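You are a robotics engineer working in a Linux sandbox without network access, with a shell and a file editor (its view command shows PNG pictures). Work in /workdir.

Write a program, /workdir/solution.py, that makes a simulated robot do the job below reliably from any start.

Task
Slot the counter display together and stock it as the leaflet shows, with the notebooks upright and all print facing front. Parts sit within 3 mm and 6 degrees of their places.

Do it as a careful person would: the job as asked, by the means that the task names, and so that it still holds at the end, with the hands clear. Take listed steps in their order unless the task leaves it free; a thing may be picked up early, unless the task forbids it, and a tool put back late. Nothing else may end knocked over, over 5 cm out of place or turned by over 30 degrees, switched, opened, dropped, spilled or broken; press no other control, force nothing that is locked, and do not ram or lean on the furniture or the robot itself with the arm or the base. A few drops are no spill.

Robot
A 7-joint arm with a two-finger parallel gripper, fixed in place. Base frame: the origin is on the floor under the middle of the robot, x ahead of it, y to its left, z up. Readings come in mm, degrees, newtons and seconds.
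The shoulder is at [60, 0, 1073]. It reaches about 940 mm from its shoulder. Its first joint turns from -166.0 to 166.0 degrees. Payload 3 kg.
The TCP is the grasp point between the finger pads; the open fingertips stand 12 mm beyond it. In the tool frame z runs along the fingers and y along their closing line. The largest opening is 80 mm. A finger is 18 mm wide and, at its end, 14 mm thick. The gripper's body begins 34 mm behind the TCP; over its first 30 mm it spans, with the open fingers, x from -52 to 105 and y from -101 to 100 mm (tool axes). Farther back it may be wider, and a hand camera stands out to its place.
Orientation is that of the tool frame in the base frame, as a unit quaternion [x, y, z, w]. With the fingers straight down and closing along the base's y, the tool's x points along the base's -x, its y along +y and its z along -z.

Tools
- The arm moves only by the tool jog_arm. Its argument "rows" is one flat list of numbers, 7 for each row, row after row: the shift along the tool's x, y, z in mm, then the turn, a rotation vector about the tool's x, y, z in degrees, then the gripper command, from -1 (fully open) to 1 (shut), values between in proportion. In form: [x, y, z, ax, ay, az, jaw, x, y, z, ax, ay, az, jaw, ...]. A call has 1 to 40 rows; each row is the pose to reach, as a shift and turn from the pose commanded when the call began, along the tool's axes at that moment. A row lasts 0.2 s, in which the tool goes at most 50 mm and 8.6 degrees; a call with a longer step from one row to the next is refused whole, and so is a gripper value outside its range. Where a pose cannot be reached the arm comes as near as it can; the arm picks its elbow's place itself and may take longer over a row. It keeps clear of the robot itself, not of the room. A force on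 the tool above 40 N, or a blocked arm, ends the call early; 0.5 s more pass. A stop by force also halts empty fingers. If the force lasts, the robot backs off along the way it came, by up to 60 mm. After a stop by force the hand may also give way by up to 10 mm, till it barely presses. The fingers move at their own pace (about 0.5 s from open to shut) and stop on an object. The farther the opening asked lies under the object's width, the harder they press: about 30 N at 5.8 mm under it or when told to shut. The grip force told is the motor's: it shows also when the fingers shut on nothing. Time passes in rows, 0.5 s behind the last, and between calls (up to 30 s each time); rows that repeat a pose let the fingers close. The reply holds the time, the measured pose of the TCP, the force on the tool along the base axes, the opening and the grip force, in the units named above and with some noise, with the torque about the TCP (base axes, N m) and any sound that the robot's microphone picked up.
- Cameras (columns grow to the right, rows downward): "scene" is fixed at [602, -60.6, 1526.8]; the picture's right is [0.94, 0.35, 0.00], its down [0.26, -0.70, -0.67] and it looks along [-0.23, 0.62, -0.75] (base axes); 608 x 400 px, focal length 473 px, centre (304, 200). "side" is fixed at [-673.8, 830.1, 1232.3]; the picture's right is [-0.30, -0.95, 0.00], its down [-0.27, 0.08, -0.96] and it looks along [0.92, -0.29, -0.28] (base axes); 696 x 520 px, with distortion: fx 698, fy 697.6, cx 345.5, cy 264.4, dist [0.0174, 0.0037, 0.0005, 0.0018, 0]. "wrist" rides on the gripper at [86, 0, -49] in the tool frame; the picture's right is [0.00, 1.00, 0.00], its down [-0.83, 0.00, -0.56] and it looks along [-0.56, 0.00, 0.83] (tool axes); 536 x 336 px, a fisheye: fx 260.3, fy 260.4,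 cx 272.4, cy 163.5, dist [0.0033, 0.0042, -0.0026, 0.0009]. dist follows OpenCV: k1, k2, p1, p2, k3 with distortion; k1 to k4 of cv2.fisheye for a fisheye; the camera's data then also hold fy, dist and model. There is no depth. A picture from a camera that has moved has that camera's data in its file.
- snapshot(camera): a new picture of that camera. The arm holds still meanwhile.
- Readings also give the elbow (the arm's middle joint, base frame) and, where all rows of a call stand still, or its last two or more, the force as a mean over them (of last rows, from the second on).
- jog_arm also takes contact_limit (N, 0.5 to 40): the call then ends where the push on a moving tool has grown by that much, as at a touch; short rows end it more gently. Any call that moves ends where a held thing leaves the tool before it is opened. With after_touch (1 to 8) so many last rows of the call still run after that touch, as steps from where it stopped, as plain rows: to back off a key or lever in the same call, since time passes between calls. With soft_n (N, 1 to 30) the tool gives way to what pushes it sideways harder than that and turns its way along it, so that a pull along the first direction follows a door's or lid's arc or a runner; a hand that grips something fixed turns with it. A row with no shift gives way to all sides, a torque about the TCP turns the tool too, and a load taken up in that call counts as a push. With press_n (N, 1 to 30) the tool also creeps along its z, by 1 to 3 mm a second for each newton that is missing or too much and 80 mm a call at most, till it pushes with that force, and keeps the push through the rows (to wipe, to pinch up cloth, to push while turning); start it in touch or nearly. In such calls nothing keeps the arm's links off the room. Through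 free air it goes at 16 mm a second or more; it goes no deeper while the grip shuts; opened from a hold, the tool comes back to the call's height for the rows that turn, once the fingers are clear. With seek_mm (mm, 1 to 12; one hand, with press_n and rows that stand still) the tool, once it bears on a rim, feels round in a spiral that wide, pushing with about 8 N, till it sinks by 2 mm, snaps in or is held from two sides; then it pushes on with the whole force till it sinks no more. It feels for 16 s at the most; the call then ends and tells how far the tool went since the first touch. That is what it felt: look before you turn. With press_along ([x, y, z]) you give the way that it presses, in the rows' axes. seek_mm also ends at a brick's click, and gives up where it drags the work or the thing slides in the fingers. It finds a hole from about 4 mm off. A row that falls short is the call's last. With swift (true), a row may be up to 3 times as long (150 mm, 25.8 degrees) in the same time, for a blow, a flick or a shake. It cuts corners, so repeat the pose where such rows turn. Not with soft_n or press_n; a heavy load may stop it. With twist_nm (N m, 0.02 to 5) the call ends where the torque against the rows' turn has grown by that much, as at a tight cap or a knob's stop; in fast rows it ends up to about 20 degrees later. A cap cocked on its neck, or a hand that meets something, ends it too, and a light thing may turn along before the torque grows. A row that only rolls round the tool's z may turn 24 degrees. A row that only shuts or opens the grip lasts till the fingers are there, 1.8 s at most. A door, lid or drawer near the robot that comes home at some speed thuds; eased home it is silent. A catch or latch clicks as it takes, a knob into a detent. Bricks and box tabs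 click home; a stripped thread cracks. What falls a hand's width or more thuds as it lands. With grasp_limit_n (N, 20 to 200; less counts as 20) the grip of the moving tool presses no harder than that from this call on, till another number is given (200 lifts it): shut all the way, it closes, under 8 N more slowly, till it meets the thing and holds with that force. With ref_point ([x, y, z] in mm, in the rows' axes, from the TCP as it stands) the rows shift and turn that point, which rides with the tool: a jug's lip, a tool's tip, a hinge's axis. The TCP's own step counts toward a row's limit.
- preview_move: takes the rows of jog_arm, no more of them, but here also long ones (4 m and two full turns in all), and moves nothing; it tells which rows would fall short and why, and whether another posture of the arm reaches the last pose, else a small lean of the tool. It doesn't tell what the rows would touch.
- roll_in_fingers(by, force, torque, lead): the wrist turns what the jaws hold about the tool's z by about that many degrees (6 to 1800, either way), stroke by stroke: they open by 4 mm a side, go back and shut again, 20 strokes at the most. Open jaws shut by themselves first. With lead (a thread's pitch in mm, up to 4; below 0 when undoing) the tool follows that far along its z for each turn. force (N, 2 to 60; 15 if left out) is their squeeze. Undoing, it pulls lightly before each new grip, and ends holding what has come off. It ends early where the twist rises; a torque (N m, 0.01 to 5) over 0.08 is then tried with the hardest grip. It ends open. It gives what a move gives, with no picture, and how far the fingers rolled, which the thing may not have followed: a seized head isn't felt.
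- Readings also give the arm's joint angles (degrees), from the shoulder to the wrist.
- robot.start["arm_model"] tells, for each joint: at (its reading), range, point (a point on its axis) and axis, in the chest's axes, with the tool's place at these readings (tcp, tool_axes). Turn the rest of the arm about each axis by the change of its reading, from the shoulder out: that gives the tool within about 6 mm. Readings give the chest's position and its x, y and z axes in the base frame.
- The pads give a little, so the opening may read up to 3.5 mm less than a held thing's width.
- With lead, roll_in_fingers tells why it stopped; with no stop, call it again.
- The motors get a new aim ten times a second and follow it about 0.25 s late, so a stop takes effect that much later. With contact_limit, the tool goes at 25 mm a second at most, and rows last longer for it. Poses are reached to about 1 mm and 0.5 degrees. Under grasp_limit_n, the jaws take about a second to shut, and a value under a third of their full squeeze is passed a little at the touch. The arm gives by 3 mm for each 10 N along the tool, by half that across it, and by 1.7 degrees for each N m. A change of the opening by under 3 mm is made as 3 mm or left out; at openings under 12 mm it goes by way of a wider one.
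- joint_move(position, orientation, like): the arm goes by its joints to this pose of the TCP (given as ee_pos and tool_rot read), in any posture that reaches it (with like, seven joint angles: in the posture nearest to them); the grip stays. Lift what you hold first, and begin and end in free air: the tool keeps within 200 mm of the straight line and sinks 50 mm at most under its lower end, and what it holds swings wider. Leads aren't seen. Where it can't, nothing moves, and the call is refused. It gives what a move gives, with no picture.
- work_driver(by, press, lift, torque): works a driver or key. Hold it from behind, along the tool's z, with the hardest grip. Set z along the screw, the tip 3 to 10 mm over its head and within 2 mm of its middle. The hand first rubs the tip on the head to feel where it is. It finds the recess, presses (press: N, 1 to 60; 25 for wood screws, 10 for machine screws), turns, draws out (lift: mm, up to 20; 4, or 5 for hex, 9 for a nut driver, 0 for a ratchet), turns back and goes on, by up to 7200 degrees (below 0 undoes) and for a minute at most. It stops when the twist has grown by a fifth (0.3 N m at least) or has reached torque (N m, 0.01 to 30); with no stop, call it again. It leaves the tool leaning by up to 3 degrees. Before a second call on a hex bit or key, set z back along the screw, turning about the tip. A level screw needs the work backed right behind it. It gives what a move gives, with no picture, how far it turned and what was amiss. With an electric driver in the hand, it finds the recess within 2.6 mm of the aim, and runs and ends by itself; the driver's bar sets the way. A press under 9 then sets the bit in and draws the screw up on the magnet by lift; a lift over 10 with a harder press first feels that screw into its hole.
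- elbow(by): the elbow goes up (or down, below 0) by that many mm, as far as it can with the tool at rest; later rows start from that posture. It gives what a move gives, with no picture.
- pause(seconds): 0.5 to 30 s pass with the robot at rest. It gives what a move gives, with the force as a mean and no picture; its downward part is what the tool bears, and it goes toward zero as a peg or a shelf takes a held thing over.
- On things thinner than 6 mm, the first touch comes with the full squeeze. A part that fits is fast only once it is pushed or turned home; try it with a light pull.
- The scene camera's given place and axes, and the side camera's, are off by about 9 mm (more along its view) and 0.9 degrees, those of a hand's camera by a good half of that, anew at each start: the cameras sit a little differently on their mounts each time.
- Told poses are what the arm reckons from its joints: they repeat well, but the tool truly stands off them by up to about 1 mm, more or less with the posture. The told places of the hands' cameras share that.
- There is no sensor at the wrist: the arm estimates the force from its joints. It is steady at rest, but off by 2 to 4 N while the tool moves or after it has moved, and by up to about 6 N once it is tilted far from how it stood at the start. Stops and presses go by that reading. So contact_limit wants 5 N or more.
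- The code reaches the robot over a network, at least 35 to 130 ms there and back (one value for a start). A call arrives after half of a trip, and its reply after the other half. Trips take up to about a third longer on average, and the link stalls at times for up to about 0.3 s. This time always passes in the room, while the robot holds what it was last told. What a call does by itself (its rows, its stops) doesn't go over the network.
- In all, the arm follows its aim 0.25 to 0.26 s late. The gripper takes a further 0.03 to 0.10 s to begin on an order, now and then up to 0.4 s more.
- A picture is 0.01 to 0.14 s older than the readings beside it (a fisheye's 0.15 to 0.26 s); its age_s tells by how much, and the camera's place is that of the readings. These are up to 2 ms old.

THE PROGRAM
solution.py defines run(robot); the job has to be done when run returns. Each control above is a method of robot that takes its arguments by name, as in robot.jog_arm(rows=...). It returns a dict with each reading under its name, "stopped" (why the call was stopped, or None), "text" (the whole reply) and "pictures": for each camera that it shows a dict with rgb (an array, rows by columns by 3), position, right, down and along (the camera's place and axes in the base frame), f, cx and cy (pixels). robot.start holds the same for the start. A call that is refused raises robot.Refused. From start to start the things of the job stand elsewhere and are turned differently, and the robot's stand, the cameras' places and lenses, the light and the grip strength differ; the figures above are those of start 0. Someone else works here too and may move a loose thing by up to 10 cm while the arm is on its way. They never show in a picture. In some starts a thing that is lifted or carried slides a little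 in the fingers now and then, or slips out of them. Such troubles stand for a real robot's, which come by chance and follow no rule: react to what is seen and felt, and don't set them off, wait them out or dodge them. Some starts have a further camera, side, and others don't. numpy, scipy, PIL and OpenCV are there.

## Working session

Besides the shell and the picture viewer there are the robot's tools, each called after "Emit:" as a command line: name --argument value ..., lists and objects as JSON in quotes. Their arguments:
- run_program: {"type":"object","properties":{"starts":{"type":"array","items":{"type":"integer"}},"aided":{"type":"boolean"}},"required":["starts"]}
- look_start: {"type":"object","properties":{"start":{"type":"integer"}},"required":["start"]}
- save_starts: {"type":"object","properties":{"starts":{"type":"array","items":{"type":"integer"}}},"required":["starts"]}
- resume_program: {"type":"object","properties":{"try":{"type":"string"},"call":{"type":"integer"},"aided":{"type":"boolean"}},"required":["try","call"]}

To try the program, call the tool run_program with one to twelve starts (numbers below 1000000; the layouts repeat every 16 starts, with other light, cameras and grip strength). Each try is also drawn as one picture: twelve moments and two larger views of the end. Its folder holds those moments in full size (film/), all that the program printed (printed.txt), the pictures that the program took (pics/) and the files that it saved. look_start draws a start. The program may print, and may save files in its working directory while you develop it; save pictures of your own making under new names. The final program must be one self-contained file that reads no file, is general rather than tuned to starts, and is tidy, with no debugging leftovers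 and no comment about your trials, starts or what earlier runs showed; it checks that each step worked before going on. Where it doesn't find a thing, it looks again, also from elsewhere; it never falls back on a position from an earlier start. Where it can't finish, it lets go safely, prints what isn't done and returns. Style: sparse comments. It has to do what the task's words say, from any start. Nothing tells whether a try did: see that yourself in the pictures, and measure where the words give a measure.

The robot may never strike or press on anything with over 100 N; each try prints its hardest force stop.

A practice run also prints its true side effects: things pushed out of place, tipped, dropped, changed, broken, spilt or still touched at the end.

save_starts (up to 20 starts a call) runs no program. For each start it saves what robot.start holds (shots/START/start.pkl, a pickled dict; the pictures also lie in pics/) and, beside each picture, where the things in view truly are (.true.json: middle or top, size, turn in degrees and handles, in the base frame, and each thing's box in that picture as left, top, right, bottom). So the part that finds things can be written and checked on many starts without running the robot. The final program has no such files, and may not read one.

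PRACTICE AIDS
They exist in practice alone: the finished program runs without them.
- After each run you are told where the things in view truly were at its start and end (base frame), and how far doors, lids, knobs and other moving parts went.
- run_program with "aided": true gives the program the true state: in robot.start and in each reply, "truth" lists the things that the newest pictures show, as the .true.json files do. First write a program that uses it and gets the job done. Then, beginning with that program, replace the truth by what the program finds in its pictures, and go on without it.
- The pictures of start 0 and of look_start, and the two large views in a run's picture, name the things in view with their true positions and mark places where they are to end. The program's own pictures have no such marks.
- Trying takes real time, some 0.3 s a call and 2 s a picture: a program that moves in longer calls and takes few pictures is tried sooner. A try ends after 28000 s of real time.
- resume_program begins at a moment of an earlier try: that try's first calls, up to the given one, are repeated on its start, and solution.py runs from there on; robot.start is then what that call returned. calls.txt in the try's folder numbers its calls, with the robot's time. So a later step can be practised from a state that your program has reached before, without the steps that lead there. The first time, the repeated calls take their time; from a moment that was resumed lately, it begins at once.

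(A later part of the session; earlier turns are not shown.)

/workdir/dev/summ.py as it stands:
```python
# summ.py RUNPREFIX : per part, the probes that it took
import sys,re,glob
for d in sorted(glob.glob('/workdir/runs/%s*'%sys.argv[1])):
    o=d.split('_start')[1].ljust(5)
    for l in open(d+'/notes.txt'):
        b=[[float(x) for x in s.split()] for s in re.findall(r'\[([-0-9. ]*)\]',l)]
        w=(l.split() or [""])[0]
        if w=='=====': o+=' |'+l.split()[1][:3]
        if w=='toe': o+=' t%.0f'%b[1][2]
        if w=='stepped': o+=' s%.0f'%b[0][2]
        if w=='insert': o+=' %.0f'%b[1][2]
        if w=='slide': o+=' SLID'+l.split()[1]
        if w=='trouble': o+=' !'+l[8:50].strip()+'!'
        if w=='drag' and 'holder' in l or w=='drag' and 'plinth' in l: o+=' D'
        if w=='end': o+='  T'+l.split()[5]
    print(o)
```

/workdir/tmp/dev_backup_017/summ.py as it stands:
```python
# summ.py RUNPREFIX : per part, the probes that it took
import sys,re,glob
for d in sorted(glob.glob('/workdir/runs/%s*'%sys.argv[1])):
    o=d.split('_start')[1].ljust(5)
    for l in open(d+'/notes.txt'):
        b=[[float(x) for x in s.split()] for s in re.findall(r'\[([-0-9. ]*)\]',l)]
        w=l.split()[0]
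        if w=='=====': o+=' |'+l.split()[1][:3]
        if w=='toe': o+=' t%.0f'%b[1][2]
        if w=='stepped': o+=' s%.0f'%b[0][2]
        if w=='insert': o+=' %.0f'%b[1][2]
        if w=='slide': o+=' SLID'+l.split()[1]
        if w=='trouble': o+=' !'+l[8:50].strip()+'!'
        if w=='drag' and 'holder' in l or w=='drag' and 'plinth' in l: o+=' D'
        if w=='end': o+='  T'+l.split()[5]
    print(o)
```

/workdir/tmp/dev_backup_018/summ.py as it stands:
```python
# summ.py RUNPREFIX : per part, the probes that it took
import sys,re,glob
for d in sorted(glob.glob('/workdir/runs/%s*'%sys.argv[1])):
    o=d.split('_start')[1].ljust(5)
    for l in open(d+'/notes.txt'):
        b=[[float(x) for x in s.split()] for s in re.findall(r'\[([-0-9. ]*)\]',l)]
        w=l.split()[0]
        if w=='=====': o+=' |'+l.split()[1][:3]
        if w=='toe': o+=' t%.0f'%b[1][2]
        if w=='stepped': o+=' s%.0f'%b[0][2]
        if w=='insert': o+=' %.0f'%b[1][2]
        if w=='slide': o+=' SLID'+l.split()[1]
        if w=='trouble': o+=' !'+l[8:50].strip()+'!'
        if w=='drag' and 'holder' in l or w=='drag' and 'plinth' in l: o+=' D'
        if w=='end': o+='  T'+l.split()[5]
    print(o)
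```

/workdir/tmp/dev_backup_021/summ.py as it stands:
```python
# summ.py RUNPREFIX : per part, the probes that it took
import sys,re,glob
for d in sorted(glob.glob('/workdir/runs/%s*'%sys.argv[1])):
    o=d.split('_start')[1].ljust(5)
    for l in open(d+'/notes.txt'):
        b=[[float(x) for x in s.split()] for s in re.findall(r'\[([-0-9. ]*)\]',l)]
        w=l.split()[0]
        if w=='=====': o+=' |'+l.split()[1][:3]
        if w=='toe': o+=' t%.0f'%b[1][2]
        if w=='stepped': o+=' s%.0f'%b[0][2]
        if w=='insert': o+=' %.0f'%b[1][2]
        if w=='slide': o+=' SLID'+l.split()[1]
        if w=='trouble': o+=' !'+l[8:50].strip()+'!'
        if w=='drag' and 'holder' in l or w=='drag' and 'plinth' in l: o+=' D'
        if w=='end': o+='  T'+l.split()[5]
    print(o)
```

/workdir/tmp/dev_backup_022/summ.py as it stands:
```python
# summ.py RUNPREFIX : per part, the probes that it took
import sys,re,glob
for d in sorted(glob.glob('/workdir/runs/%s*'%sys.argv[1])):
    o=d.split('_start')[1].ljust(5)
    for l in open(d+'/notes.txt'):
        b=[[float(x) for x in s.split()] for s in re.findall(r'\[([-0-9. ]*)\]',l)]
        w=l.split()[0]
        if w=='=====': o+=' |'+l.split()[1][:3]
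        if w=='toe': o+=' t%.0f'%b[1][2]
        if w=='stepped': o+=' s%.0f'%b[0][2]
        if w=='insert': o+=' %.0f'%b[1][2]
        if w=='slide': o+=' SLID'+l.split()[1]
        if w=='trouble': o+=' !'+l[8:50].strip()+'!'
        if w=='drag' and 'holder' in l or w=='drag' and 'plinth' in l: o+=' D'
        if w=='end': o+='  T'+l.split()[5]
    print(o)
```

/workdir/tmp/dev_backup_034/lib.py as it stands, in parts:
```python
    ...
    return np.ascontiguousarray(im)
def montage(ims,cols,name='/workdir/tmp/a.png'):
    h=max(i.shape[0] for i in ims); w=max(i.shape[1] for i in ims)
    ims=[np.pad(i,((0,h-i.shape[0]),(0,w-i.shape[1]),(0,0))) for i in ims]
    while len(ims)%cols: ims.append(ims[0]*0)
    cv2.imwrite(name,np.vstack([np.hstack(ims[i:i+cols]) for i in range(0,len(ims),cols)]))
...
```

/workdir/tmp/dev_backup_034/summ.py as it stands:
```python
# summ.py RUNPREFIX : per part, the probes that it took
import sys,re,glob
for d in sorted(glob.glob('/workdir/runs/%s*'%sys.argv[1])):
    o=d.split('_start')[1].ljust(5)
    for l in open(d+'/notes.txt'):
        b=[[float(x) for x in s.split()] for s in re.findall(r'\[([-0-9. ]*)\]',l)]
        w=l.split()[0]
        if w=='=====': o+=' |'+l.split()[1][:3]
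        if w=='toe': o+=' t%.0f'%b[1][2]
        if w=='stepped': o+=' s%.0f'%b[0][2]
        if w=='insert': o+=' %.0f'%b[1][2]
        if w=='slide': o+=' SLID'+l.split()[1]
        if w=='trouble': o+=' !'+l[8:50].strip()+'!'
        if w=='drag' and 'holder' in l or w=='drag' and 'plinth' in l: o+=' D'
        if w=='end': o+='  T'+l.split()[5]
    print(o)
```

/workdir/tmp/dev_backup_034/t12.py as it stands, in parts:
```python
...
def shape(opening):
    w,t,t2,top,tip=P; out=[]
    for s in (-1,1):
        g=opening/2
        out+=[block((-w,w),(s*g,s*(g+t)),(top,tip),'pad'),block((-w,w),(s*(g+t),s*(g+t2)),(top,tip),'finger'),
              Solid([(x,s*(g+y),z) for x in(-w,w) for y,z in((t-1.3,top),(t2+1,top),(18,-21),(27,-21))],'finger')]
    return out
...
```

Emit:
run_program --starts '[112,113,114,115,116,117,118,119,120,121,122,123]' --aided true

```text
start 112: the program ran to its end; ended at 1122 s after 466 calls; force stops 0; side effects: none; picture: runs/035_start112/film.png
truly, at the start (base frame, mm): display plinth middle [444.0, 518.0, 766.0], turned 45.0 degrees; side board middle [485.0, 350.0, 807.0], turned -66.0 degrees; side board middle [533.0, 244.0, 807.0], turned -66.0 degrees; low cross board middle [279.0, 619.0, 772.0], turned -16.0 degrees; medium cross board middle [294.0, 672.0, 785.0], turned -16.0 degrees; tall cross board middle [311.0, 730.0, 798.0], turned -16.0 degrees; divider middle [559.0, 319.0, 800.0], turned -66.0 degrees; display notebook middle [697.0, 318.0, 811.0], turned -66.0 degrees; display notebook middle [591.0, 396.0, 811.0], turned -66.0 degrees; display notebook middle [637.0, 292.0, 811.0], turned -66.0 degrees; display notebook middle [650.0, 422.0, 811.0], turned -66.0 degrees; header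 sign middle [328.0, 789.0, 870.0], turned -16.0 degrees; book holder middle [591.0, 333.0, 752.0], turned -66.0 degrees
truly, at the end (base frame, mm): display plinth middle [443.0, 517.0, 766.0], turned 45.0 degrees; side board middle [388.0, 445.0, 807.0], turned 135.0 degrees; side board middle [516.0, 571.0, 807.0], turned 135.0 degrees; low cross board middle [464.0, 496.0, 786.0], turned 45.0 degrees; medium cross board middle [451.0, 508.0, 799.0], turned 45.0 degrees; tall cross board middle [439.0, 520.0, 812.0], turned -135.0 degrees; divider middle [452.0, 508.0, 834.0], turned 135.0 degrees; display notebook middle [425.0, 470.0, 825.0], turned 45.0 degrees; display notebook middle [490.0, 533.0, 825.0], turned 45.0 degrees; display notebook middle [414.0, 483.0, 855.0], turned 45.0 degrees; display notebook middle [479.0, 546.0, 855.0], turned 45.0 degrees; header sign middle [426.0, 535.0, 870.0], turned 45.0 degrees; board holder middle [303.0, 706.0, 760.0], turned -15.0 degrees
side board trouble the side board does not go in
side board slide 0.13 4.00
side board plan ready book holder [-0.00 -0.00 1.00]
header trouble the header has slipped out of the fingers
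header plan ready board holder [-0.00 0.01 1.00]
header end 466 calls 86 pictures 1122.20 s; real 1615.30 cpu 130.24

start 113: the program ran to its end; ended at 1246 s after 527 calls; force stops 0; side effects: none; picture: runs/035_start113/film.png
truly, at the start (base frame, mm): display plinth middle [445.0, 381.0, 766.0], turned 32.0 degrees; side board middle [495.0, 183.0, 807.0], turned -54.0 degrees; side board middle [563.0, 89.0, 807.0], turned -54.0 degrees; low cross board middle [119.0, 580.0, 772.0], turned -56.0 degrees; medium cross board middle [165.0, 611.0, 785.0], turned -56.0 degrees; tall cross board middle [215.0, 645.0, 798.0], turned -56.0 degrees; divider middle [573.0, 168.0, 800.0], turned -54.0 degrees; display notebook middle [708.0, 195.0, 811.0], turned -54.0 degrees; display notebook middle [589.0, 250.0, 811.0], turned -54.0 degrees; display notebook middle [655.0, 157.0, 811.0], turned -54.0 degrees; display notebook middle [642.0, 288.0, 811.0], turned -54.0 degrees; header sign middle [265.0, 679.0, 870.0], turned -56.0 degrees; book holder middle [602.0, 189.0, 752.0], turned -54.0 degrees
truly, at the end (base frame, mm): display plinth middle [443.0, 380.0, 766.0], turned 32.0 degrees; side board middle [374.0, 321.0, 807.0], turned 122.0 degrees; side board middle [527.0, 418.0, 807.0], turned 122.0 degrees; low cross board middle [460.0, 355.0, 786.0], turned -148.0 degrees; medium cross board middle [450.0, 370.0, 799.0], turned 32.0 degrees; tall cross board middle [441.0, 384.0, 812.0], turned 32.0 degrees; divider middle [450.0, 369.0, 834.0], turned 122.0 degrees; display notebook middle [416.0, 338.0, 825.0], turned 33.0 degrees; display notebook middle [494.0, 383.0, 826.0], turned 32.0 degrees; display notebook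 middle [407.0, 352.0, 855.0], turned 32.0 degrees; display notebook middle [482.0, 401.0, 855.0], turned 32.0 degrees; header sign middle [429.0, 401.0, 870.0], turned 32.0 degrees; book holder middle [602.0, 189.0, 752.0], turned -54.0 degrees; leaflet middle [625.0, 674.0, 873.0], turned -46.0 degrees
header trouble the header has slipped out of the fingers
header plan slide [-0.70 0.70 0.15] [395.03 497.69 802.32] [3.00 11.11 211.00 -25.15 113.44 -113.44]
header plan slide [-0.63 0.76 0.13] [391.95 497.76 797.19] [0.00 8.45 211.00 69.28 69.28 -69.28]
header trouble the header is not where it was
header plan slide [-0.63 0.77 0.12] [391.22 497.84 797.45] [0.00 8.45 211.00 69.28 69.28 -69.28]
header plan regrasp [-0.12 0.99 -0.01] [339.49 514.08 758.22] [43.00 0.45 211.00 0.00 127.28 -127.28]
header plan scoop [-0.00 1.00 0.00] [255.38 424.14 745.46] 
header plan ready board holder [0.00 -0.00 1.00]
header end 527 calls 114 pictures 1245.50 s; real 1558.51 cpu 116.90

start 114: the program ran to its end; ended at 890 s after 370 calls; force stops 0; side effects: display header is still touched; picture: runs/035_start114/film.png
truly, at the start (base frame, mm): display plinth middle [665.0, 171.0, 766.0], turned -77.0 degrees; side board middle [576.0, -45.0, 807.0], turned -106.0 degrees; side board middle [544.0, -157.0, 807.0], turned -106.0 degrees; low cross board middle [612.0, 435.0, 772.0], turned -94.0 degrees; medium cross board middle [667.0, 431.0, 785.0], turned -94.0 degrees; tall cross board middle [727.0, 427.0, 798.0], turned -94.0 degrees; divider middle [613.0, -116.0, 800.0], turned -106.0 degrees; display notebook middle [717.0, -206.0, 811.0], turned -106.0 degrees; display notebook middle [686.0, -78.0, 811.0], turned -106.0 degrees; display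 notebook middle [655.0, -188.0, 811.0], turned -106.0 degrees; display notebook middle [749.0, -96.0, 811.0], turned -106.0 degrees; header sign middle [788.0, 422.0, 870.0], turned -94.0 degrees; book holder middle [647.0, -126.0, 752.0], turned -106.0 degrees
truly, at the end (base frame, mm): display plinth middle [660.0, 124.0, 766.0], turned -77.0 degrees; side board middle [627.0, 209.0, 807.0], turned 13.0 degrees; side board middle [668.0, 34.0, 807.0], turned 13.0 degrees; low cross board middle [631.0, 117.0, 786.0], turned 103.0 degrees; medium cross board middle [647.0, 121.0, 799.0], turned -77.0 degrees; tall cross board middle [664.0, 125.0, 812.0], turned -77.0 degrees; divider middle [647.0, 122.0, 834.0], turned 13.0 degrees; display notebook middle [629.0, 163.0, 825.0], turned -77.0 degrees; display notebook middle [650.0, 75.0, 825.0], turned -76.0 degrees; display notebook middle [645.0, 167.0, 855.0], turned -77.0 degrees; display notebook middle [666.0, 80.0, 855.0], turned -77.0 degrees; header sign middle [706.0, 375.0, 937.0], turned 25.0 degrees; board holder middle [665.0, 402.0, 760.0], turned -93.0 degrees; leaflet middle [1038.0, 202.0, 873.0], turned -97.0 degrees
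tall cross board trouble moved? plinth
header trouble the header has slipped out of the fingers
Stopped: the header has fallen and is nowhere to be seen
Not done: header
header end 370 calls 85 pictures 890.10 s; real 1278.55 cpu 108.30

start 115: the program ran to its end; ended at 999 s after 420 calls; force stops 0; side effects: display header on the floor; picture: runs/035_start115/film.png
truly, at the start (base frame, mm): display plinth middle [556.0, 527.0, 766.0], turned 120.0 degrees; side board middle [619.0, 272.0, 807.0], turned -42.0 degrees; side board middle [704.0, 193.0, 807.0], turned -42.0 degrees; low cross board middle [290.0, 637.0, 772.0], turned -16.0 degrees; medium cross board middle [304.0, 690.0, 785.0], turned -16.0 degrees; tall cross board middle [320.0, 747.0, 798.0], turned -16.0 degrees; divider middle [698.0, 273.0, 800.0], turned -42.0 degrees; display notebook middle [825.0, 327.0, 811.0], turned -42.0 degrees; display notebook middle [697.0, 356.0, 811.0], turned -42.0 degrees; display notebook middle [781.0, 279.0, 811.0], turned -42.0 degrees; display notebook middle [740.0, 404.0, 811.0], turned -42.0 degrees; header sign middle [337.0, 807.0, 870.0], turned -16.0 degrees; board holder middle [314.0, 723.0, 760.0], turned -16.0 degrees
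truly, at the end (base frame, mm): display plinth middle [540.0, 508.0, 766.0], turned 120.0 degrees; side board middle [597.0, 436.0, 807.0], turned -150.0 degrees; side board middle [506.0, 591.0, 807.0], turned -150.0 degrees; low cross board middle [566.0, 523.0, 786.0], turned 120.0 degrees; medium cross board middle [551.0, 514.0, 799.0], turned 121.0 degrees; tall cross board middle [537.0, 505.0, 812.0], turned 121.0 degrees; divider middle [551.0, 514.0, 834.0], turned -149.0 degrees; display notebook middle [582.0, 479.0, 825.0], turned 120.0 degrees; display notebook middle [536.0, 556.0, 825.0], turned 121.0 degrees; display notebook middle [567.0, 472.0, 855.0], turned 120.0 degrees; display notebook middle [522.0, 545.0, 855.0], turned 121.0 degrees; header sign middle [308.0, -171.0, 21.0], turned -9.0 degrees; board holder middle [280.0, 633.0, 760.0], turned -17.0 degrees
header trouble the header has slipped out of the fingers
Stopped: the header has fallen where the fingers cannot take it
Not done: header
header end 420 calls 92 pictures 999.30 s; real 1310.27 cpu 121.98

start 116: the program ran to its end; ended at 1542 s after 691 calls; force stops 0; side effects: none; picture: runs/035_start116/film.png
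truly, at the start (base frame, mm): display plinth middle [352.0, 520.0, 766.0], turned -138.0 degrees; side board middle [506.0, 305.0, 807.0], turned -53.0 degrees; side board middle [576.0, 213.0, 807.0], turned -53.0 degrees; low cross board middle [82.0, 663.0, 772.0], turned -50.0 degrees; medium cross board middle [125.0, 698.0, 785.0], turned -50.0 degrees; tall cross board middle [171.0, 736.0, 798.0], turned -50.0 degrees; divider middle [585.0, 292.0, 800.0], turned -53.0 degrees; display notebook middle [719.0, 322.0, 811.0], turned -53.0 degrees; display notebook middle [599.0, 374.0, 811.0], turned -53.0 degrees; display notebook middle [667.0, 283.0, 811.0], turned -53.0 degrees; display notebook middle [650.0, 413.0, 811.0], turned -53.0 degrees; header sign middle [218.0, 776.0, 870.0], turned -50.0 degrees; book holder middle [613.0, 313.0, 752.0], turned -53.0 degrees
truly, at the end (base frame, mm): display plinth middle [385.0, 479.0, 766.0], turned -137.0 degrees; side board middle [443.0, 550.0, 807.0], turned -47.0 degrees; side board middle [310.0, 428.0, 807.0], turned -47.0 degrees; low cross board middle [365.0, 502.0, 786.0], turned -137.0 degrees; medium cross board middle [376.0, 489.0, 799.0], turned -137.0 degrees; tall cross board middle [388.0, 476.0, 812.0], turned -137.0 degrees; divider middle [376.0, 489.0, 834.0], turned -47.0 degrees; display notebook middle [403.0, 526.0, 825.0], turned -137.0 degrees; display notebook middle [336.0, 465.0, 825.0], turned -137.0 degrees; display notebook middle [416.0, 513.0, 855.0], turned -137.0 degrees; display notebook middle [348.0, 452.0, 855.0], turned -138.0 degrees; header sign middle [402.0, 461.0, 870.0], turned -137.0 degrees; leaflet middle [605.0, 804.0, 873.0], turned -51.0 degrees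; board holder middle [155.0, 700.0, 760.0], turned -49.0 degrees; book holder middle [613.0, 313.0, 752.0], turned -53.0 degrees
side board trouble the side board has slipped out of the fingers
side board plan slide [-0.01 -0.95 0.31] [544.91 422.97 760.91] [4.20 -16.86 55.18 -50.54 -50.54 -79.33]
side board plan slide [0.01 -0.96 0.27] [544.69 434.97 758.97] [4.20 -16.86 37.17 -87.26 87.26 55.59]
side board trouble the side board is not where it was
side board plan slide [0.00 -0.96 0.27] [544.64 434.84 758.65] [4.20 -16.86 37.17 -87.26 87.26 55.59]
side board plan slide [0.01 -0.97 0.23] [543.35 452.92 756.68] [4.20 -16.86 55.18 -50.54 -50.54 -79.33]
side board plan regrasp [0.00 -0.98 0.21] [543.02 466.09 755.19] [0.00 -6.20 23.00 -69.28 -69.28 -69.28]
side board plan scoop [0.00 -1.00 0.00] [396.56 268.05 742.00] 
side board trouble out of reach
side board plan scoop [0.00 -1.00 0.00] [396.61 267.78 742.00] 
side board trouble the side board is not where it was
side board plan scoop [0.00 -1.00 0.00] [396.54 267.71 742.00] 
side board trouble out of reach
side board plan regrasp [0.00 -1.00 -0.00] [396.67 267.71 742.00] [0.00 -10.80 45.00 -69.28 -69.28 -69.28]
side board plan regrasp [0.00 -1.00 0.00] [595.43 69.82 742.00] [0.00 -10.80 45.00 -69.28 -69.28 -69.28]
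side board plan scoop [0.00 -1.00 0.00] [596.99 70.10 742.00] 
side board plan ready book holder [0.00 -0.00 1.00]
tall cross board trouble moved? plinth
blue notebook slide 9.50 8.30
black notebook slide 19.68 7.40
header trouble the header has slipped out of the fingers
header plan regrasp [-0.30 -0.76 0.58] [336.06 570.76 838.85] [-86.62 -5.75 241.25 -178.46 0.00 -23.49]
header trouble the header is not where it was
header plan regrasp [-0.30 -0.76 0.58] [336.04 570.51 838.84] [-86.62 -5.75 241.25 -178.46 0.00 -23.49]
header slide -2.48 3.20
header end 691 calls 163 pictures 1542.50 s; real 1780.46 cpu 184.16

start 117: the program ran to its end; ended at 855 s after 362 calls; force stops 0; side effects: none; picture: runs/035_start117/film.png
truly, at the start (base frame, mm): display plinth middle [433.0, 454.0, 766.0], turned -129.0 degrees; side board middle [475.0, 165.0, 807.0], turned -45.0 degrees; side board middle [557.0, 84.0, 807.0], turned -45.0 degrees; low cross board middle [155.0, 600.0, 772.0], turned -9.0 degrees; medium cross board middle [164.0, 655.0, 785.0], turned -9.0 degrees; tall cross board middle [173.0, 714.0, 798.0], turned -9.0 degrees; divider middle [555.0, 163.0, 800.0], turned -45.0 degrees; display notebook middle [683.0, 212.0, 811.0], turned -45.0 degrees; display notebook middle [557.0, 246.0, 811.0], turned -45.0 degrees; display notebook middle [637.0, 166.0, 811.0], turned -45.0 degrees; display notebook middle [602.0, 292.0, 811.0], turned -45.0 degrees; header sign middle [183.0, 775.0, 870.0], turned -9.0 degrees; book holder middle [579.0, 188.0, 752.0], turned -45.0 degrees
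truly, at the end (base frame, mm): display plinth middle [433.0, 454.0, 766.0], turned -129.0 degrees; side board middle [480.0, 533.0, 807.0], turned -39.0 degrees; side board middle [366.0, 393.0, 807.0], turned -39.0 degrees; low cross board middle [409.0, 474.0, 786.0], turned -129.0 degrees; medium cross board middle [423.0, 463.0, 799.0], turned -129.0 degrees; tall cross board middle [436.0, 452.0, 812.0], turned 51.0 degrees; divider middle [422.0, 463.0, 835.0], turned -39.0 degrees; display notebook middle [445.0, 502.0, 825.0], turned -130.0 degrees; display notebook middle [388.0, 434.0, 825.0], turned -129.0 degrees; display notebook middle [457.0, 492.0, 855.0], turned -129.0 degrees; display notebook middle [401.0, 421.0, 855.0], turned -129.0 degrees; header sign middle [153.0, 592.0, 773.0], turned -8.0 degrees; board holder middle [166.0, 666.0, 760.0], turned -8.0 degrees
blue notebook trouble the blue notebook has slipped out of the fingers
blue notebook plan ready book holder [0.00 -0.00 1.00]
header trouble the header has slipped out of the fingers
Stopped: the header has fallen where the fingers cannot take it
Not done: header
header end 362 calls 80 pictures 854.50 s; real 1149.22 cpu 92.06

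start 118: the program ran to its end; ended at 1137 s after 511 calls; force stops 0; side effects: display header on the floor; picture: runs/035_start118/film.png
truly, at the start (base frame, mm): display plinth middle [435.0, 553.0, 766.0], turned -97.0 degrees; side board middle [528.0, 344.0, 807.0], turned -40.0 degrees; side board middle [617.0, 270.0, 807.0], turned -40.0 degrees; low cross board middle [184.0, 687.0, 772.0], turned -29.0 degrees; medium cross board middle [211.0, 735.0, 785.0], turned -29.0 degrees; tall cross board middle [240.0, 788.0, 798.0], turned -29.0 degrees; divider middle [608.0, 349.0, 800.0], turned -40.0 degrees; display notebook middle [731.0, 409.0, 811.0], turned -40.0 degrees; display notebook middle [602.0, 432.0, 811.0], turned -40.0 degrees; display notebook middle [690.0, 359.0, 811.0], turned -40.0 degrees; display notebook middle [644.0, 482.0, 811.0], turned -40.0 degrees; header sign middle [269.0, 841.0, 870.0], turned -29.0 degrees; board holder middle [228.0, 766.0, 760.0], turned -29.0 degrees
truly, at the end (base frame, mm): display plinth middle [420.0, 531.0, 766.0], turned -97.0 degrees; side board middle [418.0, 621.0, 807.0], turned -7.0 degrees; side board middle [396.0, 443.0, 807.0], turned -7.0 degrees; low cross board middle [390.0, 534.0, 786.0], turned -97.0 degrees; medium cross board middle [407.0, 532.0, 799.0], turned -97.0 degrees; tall cross board middle [424.0, 530.0, 812.0], turned -97.0 degrees; divider middle [407.0, 532.0, 834.0], turned -7.0 degrees; display notebook middle [404.0, 577.0, 825.0], turned -97.0 degrees; display notebook middle [392.0, 488.0, 825.0], turned -97.0 degrees; display notebook middle [421.0, 576.0, 855.0], turned -97.0 degrees; display notebook middle [411.0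, 486.0, 855.0], turned -97.0 degrees; header sign middle [-68.0, 388.0, 5.0], turned -9.0 degrees; leaflet middle [568.0, 847.0, 873.0], turned -54.0 degrees; book holder middle [629.0, 375.0, 752.0], turned -40.0 degrees
blue notebook trouble the blue notebook has slipped out of the fingers
blue notebook plan regrasp [-0.99 0.14 -0.07] [774.77 279.01 782.84] [-16.73 0.00 61.06 -142.80 0.00 -109.58]
blue notebook plan regrasp [-1.00 0.00 0.00] [724.00 235.82 777.40] [-11.80 0.00 124.56 -166.30 0.00 -68.88]
blue notebook trouble the blue notebook is not where it was
blue notebook plan regrasp [-1.00 0.00 0.00] [723.62 235.87 777.40] [-11.80 0.00 124.56 -166.30 0.00 -68.88]
blue notebook slide -0.43 8.30
blue notebook plan ready book holder [-0.00 0.00 1.00]
header trouble the header has slipped out of the fingers
Stopped: the header has fallen where the fingers cannot take it
Not done: header
header end 511 calls 119 pictures 1137.20 s; real 1302.04 cpu 117.10

start 119: the program ran to its end; ended at 852 s after 366 calls; force stops 0; side effects: none; picture: runs/035_start119/film.png
truly, at the start (base frame, mm): display plinth middle [448.0, 466.0, 766.0], turned 36.0 degrees; side board middle [541.0, 271.0, 807.0], turned -30.0 degrees; side board middle [642.0, 214.0, 807.0], turned -30.0 degrees; low cross board middle [159.0, 683.0, 772.0], turned -70.0 degrees; medium cross board middle [211.0, 702.0, 785.0], turned -70.0 degrees; tall cross board middle [267.0, 723.0, 798.0], turned -70.0 degrees; divider middle [619.0, 290.0, 800.0], turned -30.0 degrees; display notebook middle [730.0, 371.0, 811.0], turned -30.0 degrees; display notebook middle [599.0, 370.0, 811.0], turned -30.0 degrees; display notebook middle [698.0, 314.0, 811.0],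 turned -30.0 degrees; display notebook middle [631.0, 427.0, 811.0], turned -30.0 degrees; header sign middle [325.0, 744.0, 870.0], turned -70.0 degrees; board holder middle [244.0, 714.0, 760.0], turned -70.0 degrees
truly, at the end (base frame, mm): display plinth middle [447.0, 465.0, 766.0], turned 36.0 degrees; side board middle [382.0, 401.0, 807.0], turned 126.0 degrees; side board middle [527.0, 507.0, 807.0], turned 127.0 degrees; low cross board middle [465.0, 440.0, 786.0], turned -144.0 degrees; medium cross board middle [454.0, 454.0, 799.0], turned 36.0 degrees; tall cross board middle [444.0, 468.0, 812.0], turned 36.0 degrees; divider middle [455.0, 454.0, 834.0], turned 126.0 degrees; display notebook middle [423.0, 421.0, 825.0], turned 36.0 degrees; display notebook middle [498.0, 472.0, 826.0], turned 36.0 degrees; display notebook middle [413.0, 436.0, 855.0], turned 36.0 degrees; display notebook middle [485.0, 489.0, 855.0], turned 36.0 degrees; header sign middle [392.0, 653.0, 777.0], turned 35.0 degrees; board holder middle [217.0, 680.0, 760.0], turned -70.0 degrees
tall cross board trouble the tall cross board has slipped out of the fingers
tall cross board plan ready board holder [-0.00 -0.07 1.00]
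header trouble the header has slipped out of the fingers
Stopped: the header has fallen where the fingers cannot take it
Not done: header
header end 366 calls 80 pictures 852.30 s; real 1200.08 cpu 148.79

start 120: the program ran to its end; ended at 1601 s after 687 calls; force stops 0; side effects: none; picture: runs/035_start120/film.png
truly, at the start (base frame, mm): display plinth middle [316.0, 533.0, 766.0], turned 51.0 degrees; side board middle [311.0, 296.0, 807.0], turned -45.0 degrees; side board middle [393.0, 214.0, 807.0], turned -45.0 degrees; low cross board middle [68.0, 645.0, 772.0], turned -37.0 degrees; medium cross board middle [101.0, 689.0, 785.0], turned -37.0 degrees; tall cross board middle [137.0, 737.0, 798.0], turned -37.0 degrees; divider middle [391.0, 294.0, 800.0], turned -45.0 degrees; display notebook middle [519.0, 342.0, 811.0], turned -45.0 degrees; display notebook middle [392.0, 376.0, 811.0], turned -45.0 degrees; display notebook middle [473.0, 296.0, 811.0], turned -45.0 degrees; display notebook middle [438.0, 423.0, 811.0], turned -45.0 degrees; header sign middle [174.0, 787.0, 870.0], turned -37.0 degrees; book holder middle [415.0, 319.0, 752.0], turned -45.0 degrees; board holder middle [122.0, 717.0, 760.0], turned -37.0 degrees; leaflet middle [592.0, 632.0, 873.0], turned -51.0 degrees
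truly, at the end (base frame, mm): display plinth middle [316.0, 532.0, 766.0], turned 51.0 degrees; side board middle [270.0, 453.0, 807.0], turned 141.0 degrees; side board middle [383.0, 593.0, 807.0], turned 141.0 degrees; low cross board middle [339.0, 513.0, 786.0], turned 51.0 degrees; medium cross board middle [326.0, 523.0, 799.0], turned 51.0 degrees; tall cross board middle [313.0, 534.0, 812.0], turned 51.0 degrees; divider middle [326.0, 523.0, 834.0], turned 141.0 degrees; display notebook middle [304.0, 483.0, 825.0], turned 51.0 degrees; display notebook middle [363.0, 550.0, 826.0], turned 50.0 degrees; display notebook middle [290.0, 494.0, 855.0], turned 50.0 degrees; display notebook middle [347.0, 565.0, 855.0], turned 51.0 degrees; header sign middle [293.0, 550.0, 870.0], turned 51.0 degrees; board holder middle [120.0, 719.0, 760.0], turned -36.0 degrees
green notebook trouble the green notebook has slipped out of the fingers
green notebook plan ready None [0.00 -0.24 0.97]
green notebook trouble the fingers met something at the green notebook
green notebook plan ready None [0.00 -0.25 0.97]
green notebook trouble the green notebook was missed
green notebook plan regrasp [0.00 -0.14 0.99] [415.65 417.43 812.24] [-31.53 0.00 109.90 -178.46 0.00 -23.49]
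green notebook slide -0.04 9.50
green notebook plan ready book holder [0.00 0.00 1.00]
header trouble the header has slipped out of the fingers
header plan regrasp [-0.18 0.77 0.61] [285.89 635.54 825.44] [64.26 -5.75 219.25 180.00 -0.00 0.00]
header trouble the header was missed
header plan regrasp [0.05 0.72 0.69] [273.44 641.81 829.29] [53.09 -5.75 235.75 178.46 -0.00 -23.49]
header trouble the header is not where it was
header plan regrasp [0.05 0.72 0.69] [274.91 643.27 829.38] [53.09 -5.75 235.75 178.46 -0.00 -23.49]
header slide 0.36 4.00
header trouble the header does not go in
header slide -0.38 4.00
header plan ready board holder [0.00 0.02 1.00]
header end 687 calls 131 pictures 1600.50 s; real 1884.20 cpu 170.89

start 121: the program ran to its end; ended at 977 s after 423 calls; force stops 0; side effects: none; picture: runs/035_start121/film.png
truly, at the start (base frame, mm): display plinth middle [332.0, 398.0, 766.0], turned -148.0 degrees; side board middle [483.0, 264.0, 807.0], turned -75.0 degrees; side board middle [512.0, 152.0, 807.0], turned -75.0 degrees; low cross board middle [55.0, 584.0, 772.0], turned -55.0 degrees; medium cross board middle [100.0, 615.0, 785.0], turned -55.0 degrees; tall cross board middle [150.0, 649.0, 798.0], turned -55.0 degrees; divider middle [551.0, 222.0, 800.0], turned -75.0 degrees; display notebook middle [686.0, 198.0, 811.0], turned -75.0 degrees; display notebook middle [594.0, 292.0, 811.0], turned -75.0 degrees; display notebook middle [623.0, 182.0, 811.0], turned -75.0 degrees; display notebook middle [657.0, 308.0, 811.0], turned -75.0 degrees; header sign middle [200.0, 684.0, 870.0], turned -55.0 degrees; board holder middle [129.0, 635.0, 760.0], turned -55.0 degrees
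truly, at the end (base frame, mm): display plinth middle [355.0, 362.0, 766.0], turned -128.0 degrees; side board middle [401.0, 442.0, 807.0], turned -38.0 degrees; side board middle [291.0, 300.0, 807.0], turned -38.0 degrees; low cross board middle [332.0, 381.0, 786.0], turned -128.0 degrees; medium cross board middle [345.0, 370.0, 799.0], turned -128.0 degrees; tall cross board middle [359.0, 360.0, 812.0], turned -128.0 degrees; divider middle [345.0, 370.0, 834.0], turned -38.0 degrees; display notebook middle [501.0, 465.0, 744.0], turned -172.0 degrees; display notebook middle [310.0, 340.0, 825.0], turned -128.0 degrees; display notebook middle [623.0, 182.0, 811.0], turned -75.0 degrees; display notebook middle [657.0, 308.0, 811.0], turned -75.0 degrees; header sign middle [194.0, 615.0, 870.0], turned -55.0 degrees; leaflet middle [516.0, 724.0, 873.0], turned -35.0 degrees; book holder middle [585.0, 231.0, 752.0], turned -75.0 degrees
side board trouble the side board has slipped out of the fingers
side board plan ready book holder [0.00 -0.00 1.00]
low cross board trouble the low cross board has slipped out of the fingers
low cross board plan regrasp [-0.04 -1.00 -0.05] [279.20 562.26 748.68] [49.00 -6.20 24.00 0.00 127.28 127.28]
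low cross board trouble the low cross board is not where it was
low cross board plan regrasp [-0.05 -1.00 -0.04] [279.11 562.44 748.33] [63.00 -10.80 24.00 0.00 127.28 127.28]
low cross board plan scoop [-0.00 -1.00 -0.00] [-43.78 526.93 742.00] 
low cross board trouble the low cross board has slipped out of the fingers
low cross board plan ready None [0.00 0.00 1.00]
low cross board slide 0.54 4.00
tall cross board trouble moved? plinth
red notebook trouble the red notebook has slipped out of the fingers
Stopped: the red notebook has fallen where the fingers cannot take it
Not done: red notebook, blue notebook, black notebook, header
red notebook end 423 calls 96 pictures 976.80 s; real 1284.62 cpu 146.21

start 122: the program ran to its end; ended at 815 s after 334 calls; force stops 0; side effects: none; picture: runs/035_start122/film.png
truly, at the start (base frame, mm): display plinth middle [381.0, 419.0, 766.0], turned -154.0 degrees; side board middle [494.0, 174.0, 807.0], turned -32.0 degrees; side board middle [592.0, 112.0, 807.0], turned -32.0 degrees; low cross board middle [148.0, 597.0, 772.0], turned -52.0 degrees; medium cross board middle [191.0, 632.0, 785.0], turned -52.0 degrees; tall cross board middle [238.0, 669.0, 798.0], turned -52.0 degrees; divider middle [572.0, 189.0, 800.0], turned -32.0 degrees; display notebook middle [687.0, 265.0, 811.0], turned -32.0 degrees; display notebook middle [556.0, 270.0, 811.0], turned -32.0 degrees; display notebook middle [652.0, 210.0, 811.0], turned -32.0 degrees; display notebook middle [591.0, 325.0, 811.0], turned -32.0 degrees; header sign middle [286.0, 707.0, 870.0], turned -52.0 degrees; board holder middle [219.0, 653.0, 760.0], turned -52.0 degrees
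truly, at the end (base frame, mm): display plinth middle [407.0, 382.0, 766.0], turned -175.0 degrees; side board middle [496.0, 403.0, 807.0], turned -85.0 degrees; side board middle [317.0, 388.0, 807.0], turned -85.0 degrees; low cross board middle [405.0, 412.0, 786.0], turned -175.0 degrees; medium cross board middle [406.0, 395.0, 799.0], turned -175.0 degrees; tall cross board middle [408.0, 378.0, 812.0], turned -175.0 degrees; divider middle [407.0, 395.0, 835.0], turned -86.0 degrees; display notebook middle [451.0, 408.0, 825.0], turned -176.0 degrees; display notebook middle [361.0, 400.0, 825.0], turned -175.0 degrees; display notebook middle [451.0, 390.0, 855.0], turned -176.0 degrees; display notebook middle [362.0, 383.0, 855.0], turned -175.0 degrees; header sign middle [610.0, 819.0, 748.0], turned 54.0 degrees; board holder middle [250.0, 622.0, 760.0], turned -51.0 degrees
tall cross board trouble moved? plinth
header trouble the header has slipped out of the fingers
Stopped: the header has fallen where the fingers cannot take it
Not done: header
header end 334 calls 75 pictures 814.90 s; real 1166.40 cpu 137.48

start 123: the program ran to its end; ended at 1176 s after 498 calls; force stops 0; side effects: none; picture: runs/035_start123/film.png
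truly, at the start (base frame, mm): display plinth middle [458.0, 564.0, 766.0], turned -127.0 degrees; side board middle [623.0, 298.0, 807.0], turned -63.0 degrees; side board middle [674.0, 195.0, 807.0], turned -63.0 degrees; low cross board middle [158.0, 629.0, 772.0], turned -33.0 degrees; medium cross board middle [188.0, 675.0, 785.0], turned -33.0 degrees; tall cross board middle [221.0, 725.0, 798.0], turned -33.0 degrees; divider middle [698.0, 271.0, 800.0], turned -63.0 degrees; display notebook middle [835.0, 276.0, 811.0], turned -63.0 degrees; display notebook middle [726.0, 349.0, 811.0], turned -63.0 degrees; display notebook middle [777.0, 247.0, 811.0], turned -63.0 degrees; display notebook middle [784.0, 378.0, 811.0], turned -63.0 degrees; header sign middle [255.0, 777.0, 870.0], turned -33.0 degrees; book holder middle [729.0, 287.0, 752.0], turned -63.0 degrees
truly, at the end (base frame, mm): display plinth middle [418.0, 508.0, 766.0], turned -127.0 degrees; side board middle [462.0, 588.0, 807.0], turned -37.0 degrees; side board middle [353.0, 444.0, 807.0], turned -37.0 degrees; low cross board middle [394.0, 526.0, 786.0], turned -127.0 degrees; medium cross board middle [408.0, 516.0, 799.0], turned -127.0 degrees; tall cross board middle [421.0, 506.0, 812.0], turned -127.0 degrees; divider middle [408.0, 516.0, 834.0], turned -37.0 degrees; display notebook middle [428.0, 556.0, 825.0], turned -127.0 degrees; display notebook middle [374.0, 484.0, 825.0], turned -127.0 degrees; display notebook middle [442.0, 546.0, 855.0], turned -127.0 degrees; display notebook middle [388.0, 475.0, 855.0], turned -127.0 degrees; header sign middle [441.0, 491.0, 870.0], turned -127.0 degrees; book holder middle [729.0, 289.0, 752.0], turned -63.0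 degrees
low cross board trouble the low cross board has slipped out of the fingers
low cross board plan slide [0.00 -0.98 -0.18] [278.80 544.36 746.59] [0.00 -14.20 24.00 -69.28 -69.28 -69.28]
low cross board plan regrasp [0.00 -1.00 0.00] [261.56 521.92 742.00] [35.00 -10.80 24.00 0.00 127.28 127.28]
low cross board plan scoop [-0.00 -1.00 0.00] [602.54 92.91 742.00] 
low cross board plan ready None [0.00 -0.00 1.00]
low cross board slide 0.54 3.40
header trouble the header has slipped out of the fingers
header plan ready board holder [0.00 0.01 1.00]
header end 498 calls 107 pictures 1175.70 s; real 1455.34 cpu 154.60
```

```bash
cd /workdir/dev; python summ.py 035 | cut -c1-420; for s in 114 115 117 118 119 121 122; do echo "--- $s"; grep -n "X drop" ../runs/035_start$s/notes.txt | tail -1;  tail -12 ../runs/035_start$s/notes.txt | grep "^loose\|^fit\|^edge" | tail -3; done; ls ../runs/035_start114/film | head -20
```

```text
112   |sid t14 t14 t14 t13 t14 t14 t14 t14 t13 !the side board does not go in! |sid SLID0.13 t16 t15 t16 t16 t8 0 t6 -0 |sid t6 0 |low s34 -0 |med s59 0 |tal D 1 |div -0 |gre -0 |red 0 |blu -0 |bla 0 |hea D !the header has slipped out of the fingers! |hea 1 D  T1122.20
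113   |sid t14 t6 0 |sid t7 1 |low s35 0 |med s61 20 20 20 20 -0 |tal 1 |div -1 |gre -0 |red -0 |blu -0 |bla -0 |hea !the header has slipped out of the fingers! |hea !the header is not where it was! |hea -4 15 15 15 15 15 1  T1245.50
114   |sid t7 0 |sid t6 1 |low s35 -0 |med s60 0 |tal !moved? plinth! 2 |div 0 |gre 0 |red 0 |blu -0 |bla 0 |hea D !the header has slipped out of the fingers! |hea  T890.10
115   |sid D t7 0 |sid t8 0 |low s34 18 -1 |med s60 0 |tal D 0 |div -0 |gre -1 |red D 0 |blu -0 |bla -0 |hea D !the header has slipped out of the fingers! |hea  T999.30
116   |sid !the side board has slipped out of the fing! |sid !the side board is not where it was! |sid !out of reach! |sid !the side board is not where it was! |sid !out of reach! |sid t9 -4 t7 1 |sid t6 1 |low s35 0 |med s61 0 |tal D !moved? plinth! 1 |div 0 |gre -0 |red -0 |blu SLID9.50 1 |bla SLID19.68 1 |hea !the header has slipped out of the fingers! |hea !the header is not where it was! |hea SLID-2.48 1  T1542.
117   |sid t6 0 |sid t6 -1 |low s34 0 |med s60 0 |tal 1 |div 0 |gre -0 |red 0 |blu !the blue notebook has slipped out of the f! |blu -0 |bla -1 |hea D !the header has slipped out of the fingers! |hea  T854.50
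118   |sid D t5 0 |sid t6 -0 |low s34 -0 |med s59 0 |tal 1 |div 0 |gre 0 |red -0 |blu !the blue notebook has slipped out of the f! |blu !the blue notebook is not where it was! |blu SLID-0.43 t9 1 -0 |bla 0 |hea D !the header has slipped out of the fingers! |hea  T1137.20
119   |sid t5 -0 |sid t6 -0 |low s34 -0 |med s60 0 |tal D !the tall cross board has slipped out of th! |tal 1 |div 1 |gre 0 |red 1 |blu 0 |bla 0 |hea !the header has slipped out of the fingers! |hea  T852.30
120   |sid t6 -0 |sid t8 1 |low s35 18 20 -0 |med s60 0 |tal D 2 |div 1 |gre !the green notebook has slipped out of the! |gre !the fingers met something at the green not! |gre !the green notebook was missed! |gre SLID-0.04 t14 t9 0 0 |red 0 |blu 0 |bla -0 |hea D !the header has slipped out of the fingers! |hea !the header was missed! |hea !the header is not where it was! |hea SLID0.36 32 31 32 33 33 32 32 32 32 32 32
121   |sid !the side board has slipped out of the fing! |sid t7 0 |sid t14 t14 t4 0 |low !the low cross board has slipped out of the! |low !the low cross board is not where it was! |low !the low cross board has slipped out of the! |low SLID0.54 s35 -1 |med s60 20 20 -0 |tal D !moved? plinth! 2 |div 16 16 -0 |gre -0 |red !the red notebook has slipped out of the fi! |red  T976.80
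122   |sid t6 0 |sid t7 0 |low s34 -0 |med s60 0 |tal D !moved? plinth! 1 |div 0 |gre 0 |red -0 |blu -1 |bla -0 |hea !the header has slipped out of the fingers! |hea  T814.90
123   |sid D t6 0 |sid t7 0 |low !the low cross board has slipped out of the! |low SLID0.54 s34 -1 |med s60 0 |tal 19 1 |div 0 |gre -0 |red D -0 |blu 1 |bla -0 |hea D !the header has slipped out of the fingers! |hea 1 D  T1175.70
--- 114
318:X drop header [744.30 353.80 1029.30] shot 65
fit 0.13 0.11 0 101.93 [1.00 0.01 -0.01]
fit 0.10 0.13 0 144.04 [-1.00 -0.04 -0.02]
fit 0.12 0.13 0 101.68 [-1.00 0.05 0.02]
--- 115
402:X drop header [376.80 627.40 1160.80] shot 69
edge [0.00 -1.40 0.00 0.00 0.00 -0.09] 444.26 135.01
--- 117
315:X drop header [171.90 711.20 1161.00] shot 69
fit 0.81 1.22 0 75.98 [0.00 -0.97 0.26]
loose 1.40 0.79 [-0.00 0.98 -0.22] [153.05 592.08 771.96]
edge [0.00 0.27 0.00 0.00 0.00 -0.07] 342.89 135.08
--- 118
523:X drop header [239.40 705.20 1135.50] shot 99
fit 0.89 0.08 0 117.94 [-0.01 0.89 -0.45]
fit 0.85 0.08 0 66.46 [-0.00 -0.88 0.47]
loose 0.93 0.91 [0.00 0.94 -0.35] [648.23 763.35 790.73]
--- 119
340:X drop header [413.70 523.50 1035.80] shot 69
fit 0.93 1.71 0 75.09 [-0.00 -0.96 0.27]
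loose 1.77 0.93 [-0.00 -0.96 0.27] [488.65 512.74 722.00]
edge [0.00 -0.87 0.00 0.00 0.00 0.05] 443.13 135.05
--- 121
411:X drop red notebook [483.40 373.30 1015.60] shot 88
fit 0.79 1.72 0.00 138.06 [0.02 1.00 -0.00]
fit 0.79 1.72 -1.07 136.27 [0.02 -1.00 0.00]
loose 1.83 0.79 [-0.00 1.00 0.00] [500.63 465.51 744.05]
--- 122
332:X drop header [393.00 498.40 1160.50] shot 64
fit 0.28 0.23 0 173.28 [0.04 0.79 0.61]
loose 0.93 0.78 [-0.00 -1.00 -0.04] [610.76 820.49 748.01]
edge [0.00 0.87 0.00 0.00 0.00 -0.11] 342.83 134.99
00_0s.png
01_25s.png
02_78s.png
03_104s.png
04_160s.png
05_200s.png
06_288s.png
07_361s.png
08_506s.png
09_637s.png
10_832s.png
11_890s.png
```

```bash
cd /workdir/dev; python - <<'EOF'
import cv2,glob,numpy as np
ims=[]
for s in (114,115,117,118,119,121,122):
    f=sorted(glob.glob('/workdir/runs/035_start%d/film/*.png'%s))[-1]
    im=cv2.imread(f); print(im.shape); 
    im=cv2.resize(im,(600,int(im.shape[0]*600/im.shape[1]))); cv2.putText(im,str(s),(10,40),0,1,(0,0,255),2); ims.append(im)
h=max(i.shape[0] for i in ims); ims=[np.pad(i,((0,h-i.shape[0]),(0,0),(0,0))) for i in ims]; ims+= [ims[0]*0]*2
cv2.imwrite('/workdir/tmp/a.png',np.vstack([np.hstack(ims[i:i+3]) for i in (0,3,6)]))
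EOF
```

```text
(400, 640, 3)
(400, 640, 3)
(400, 640, 3)
(400, 640, 3)
(400, 640, 3)
(400, 640, 3)
(400, 640, 3)
```

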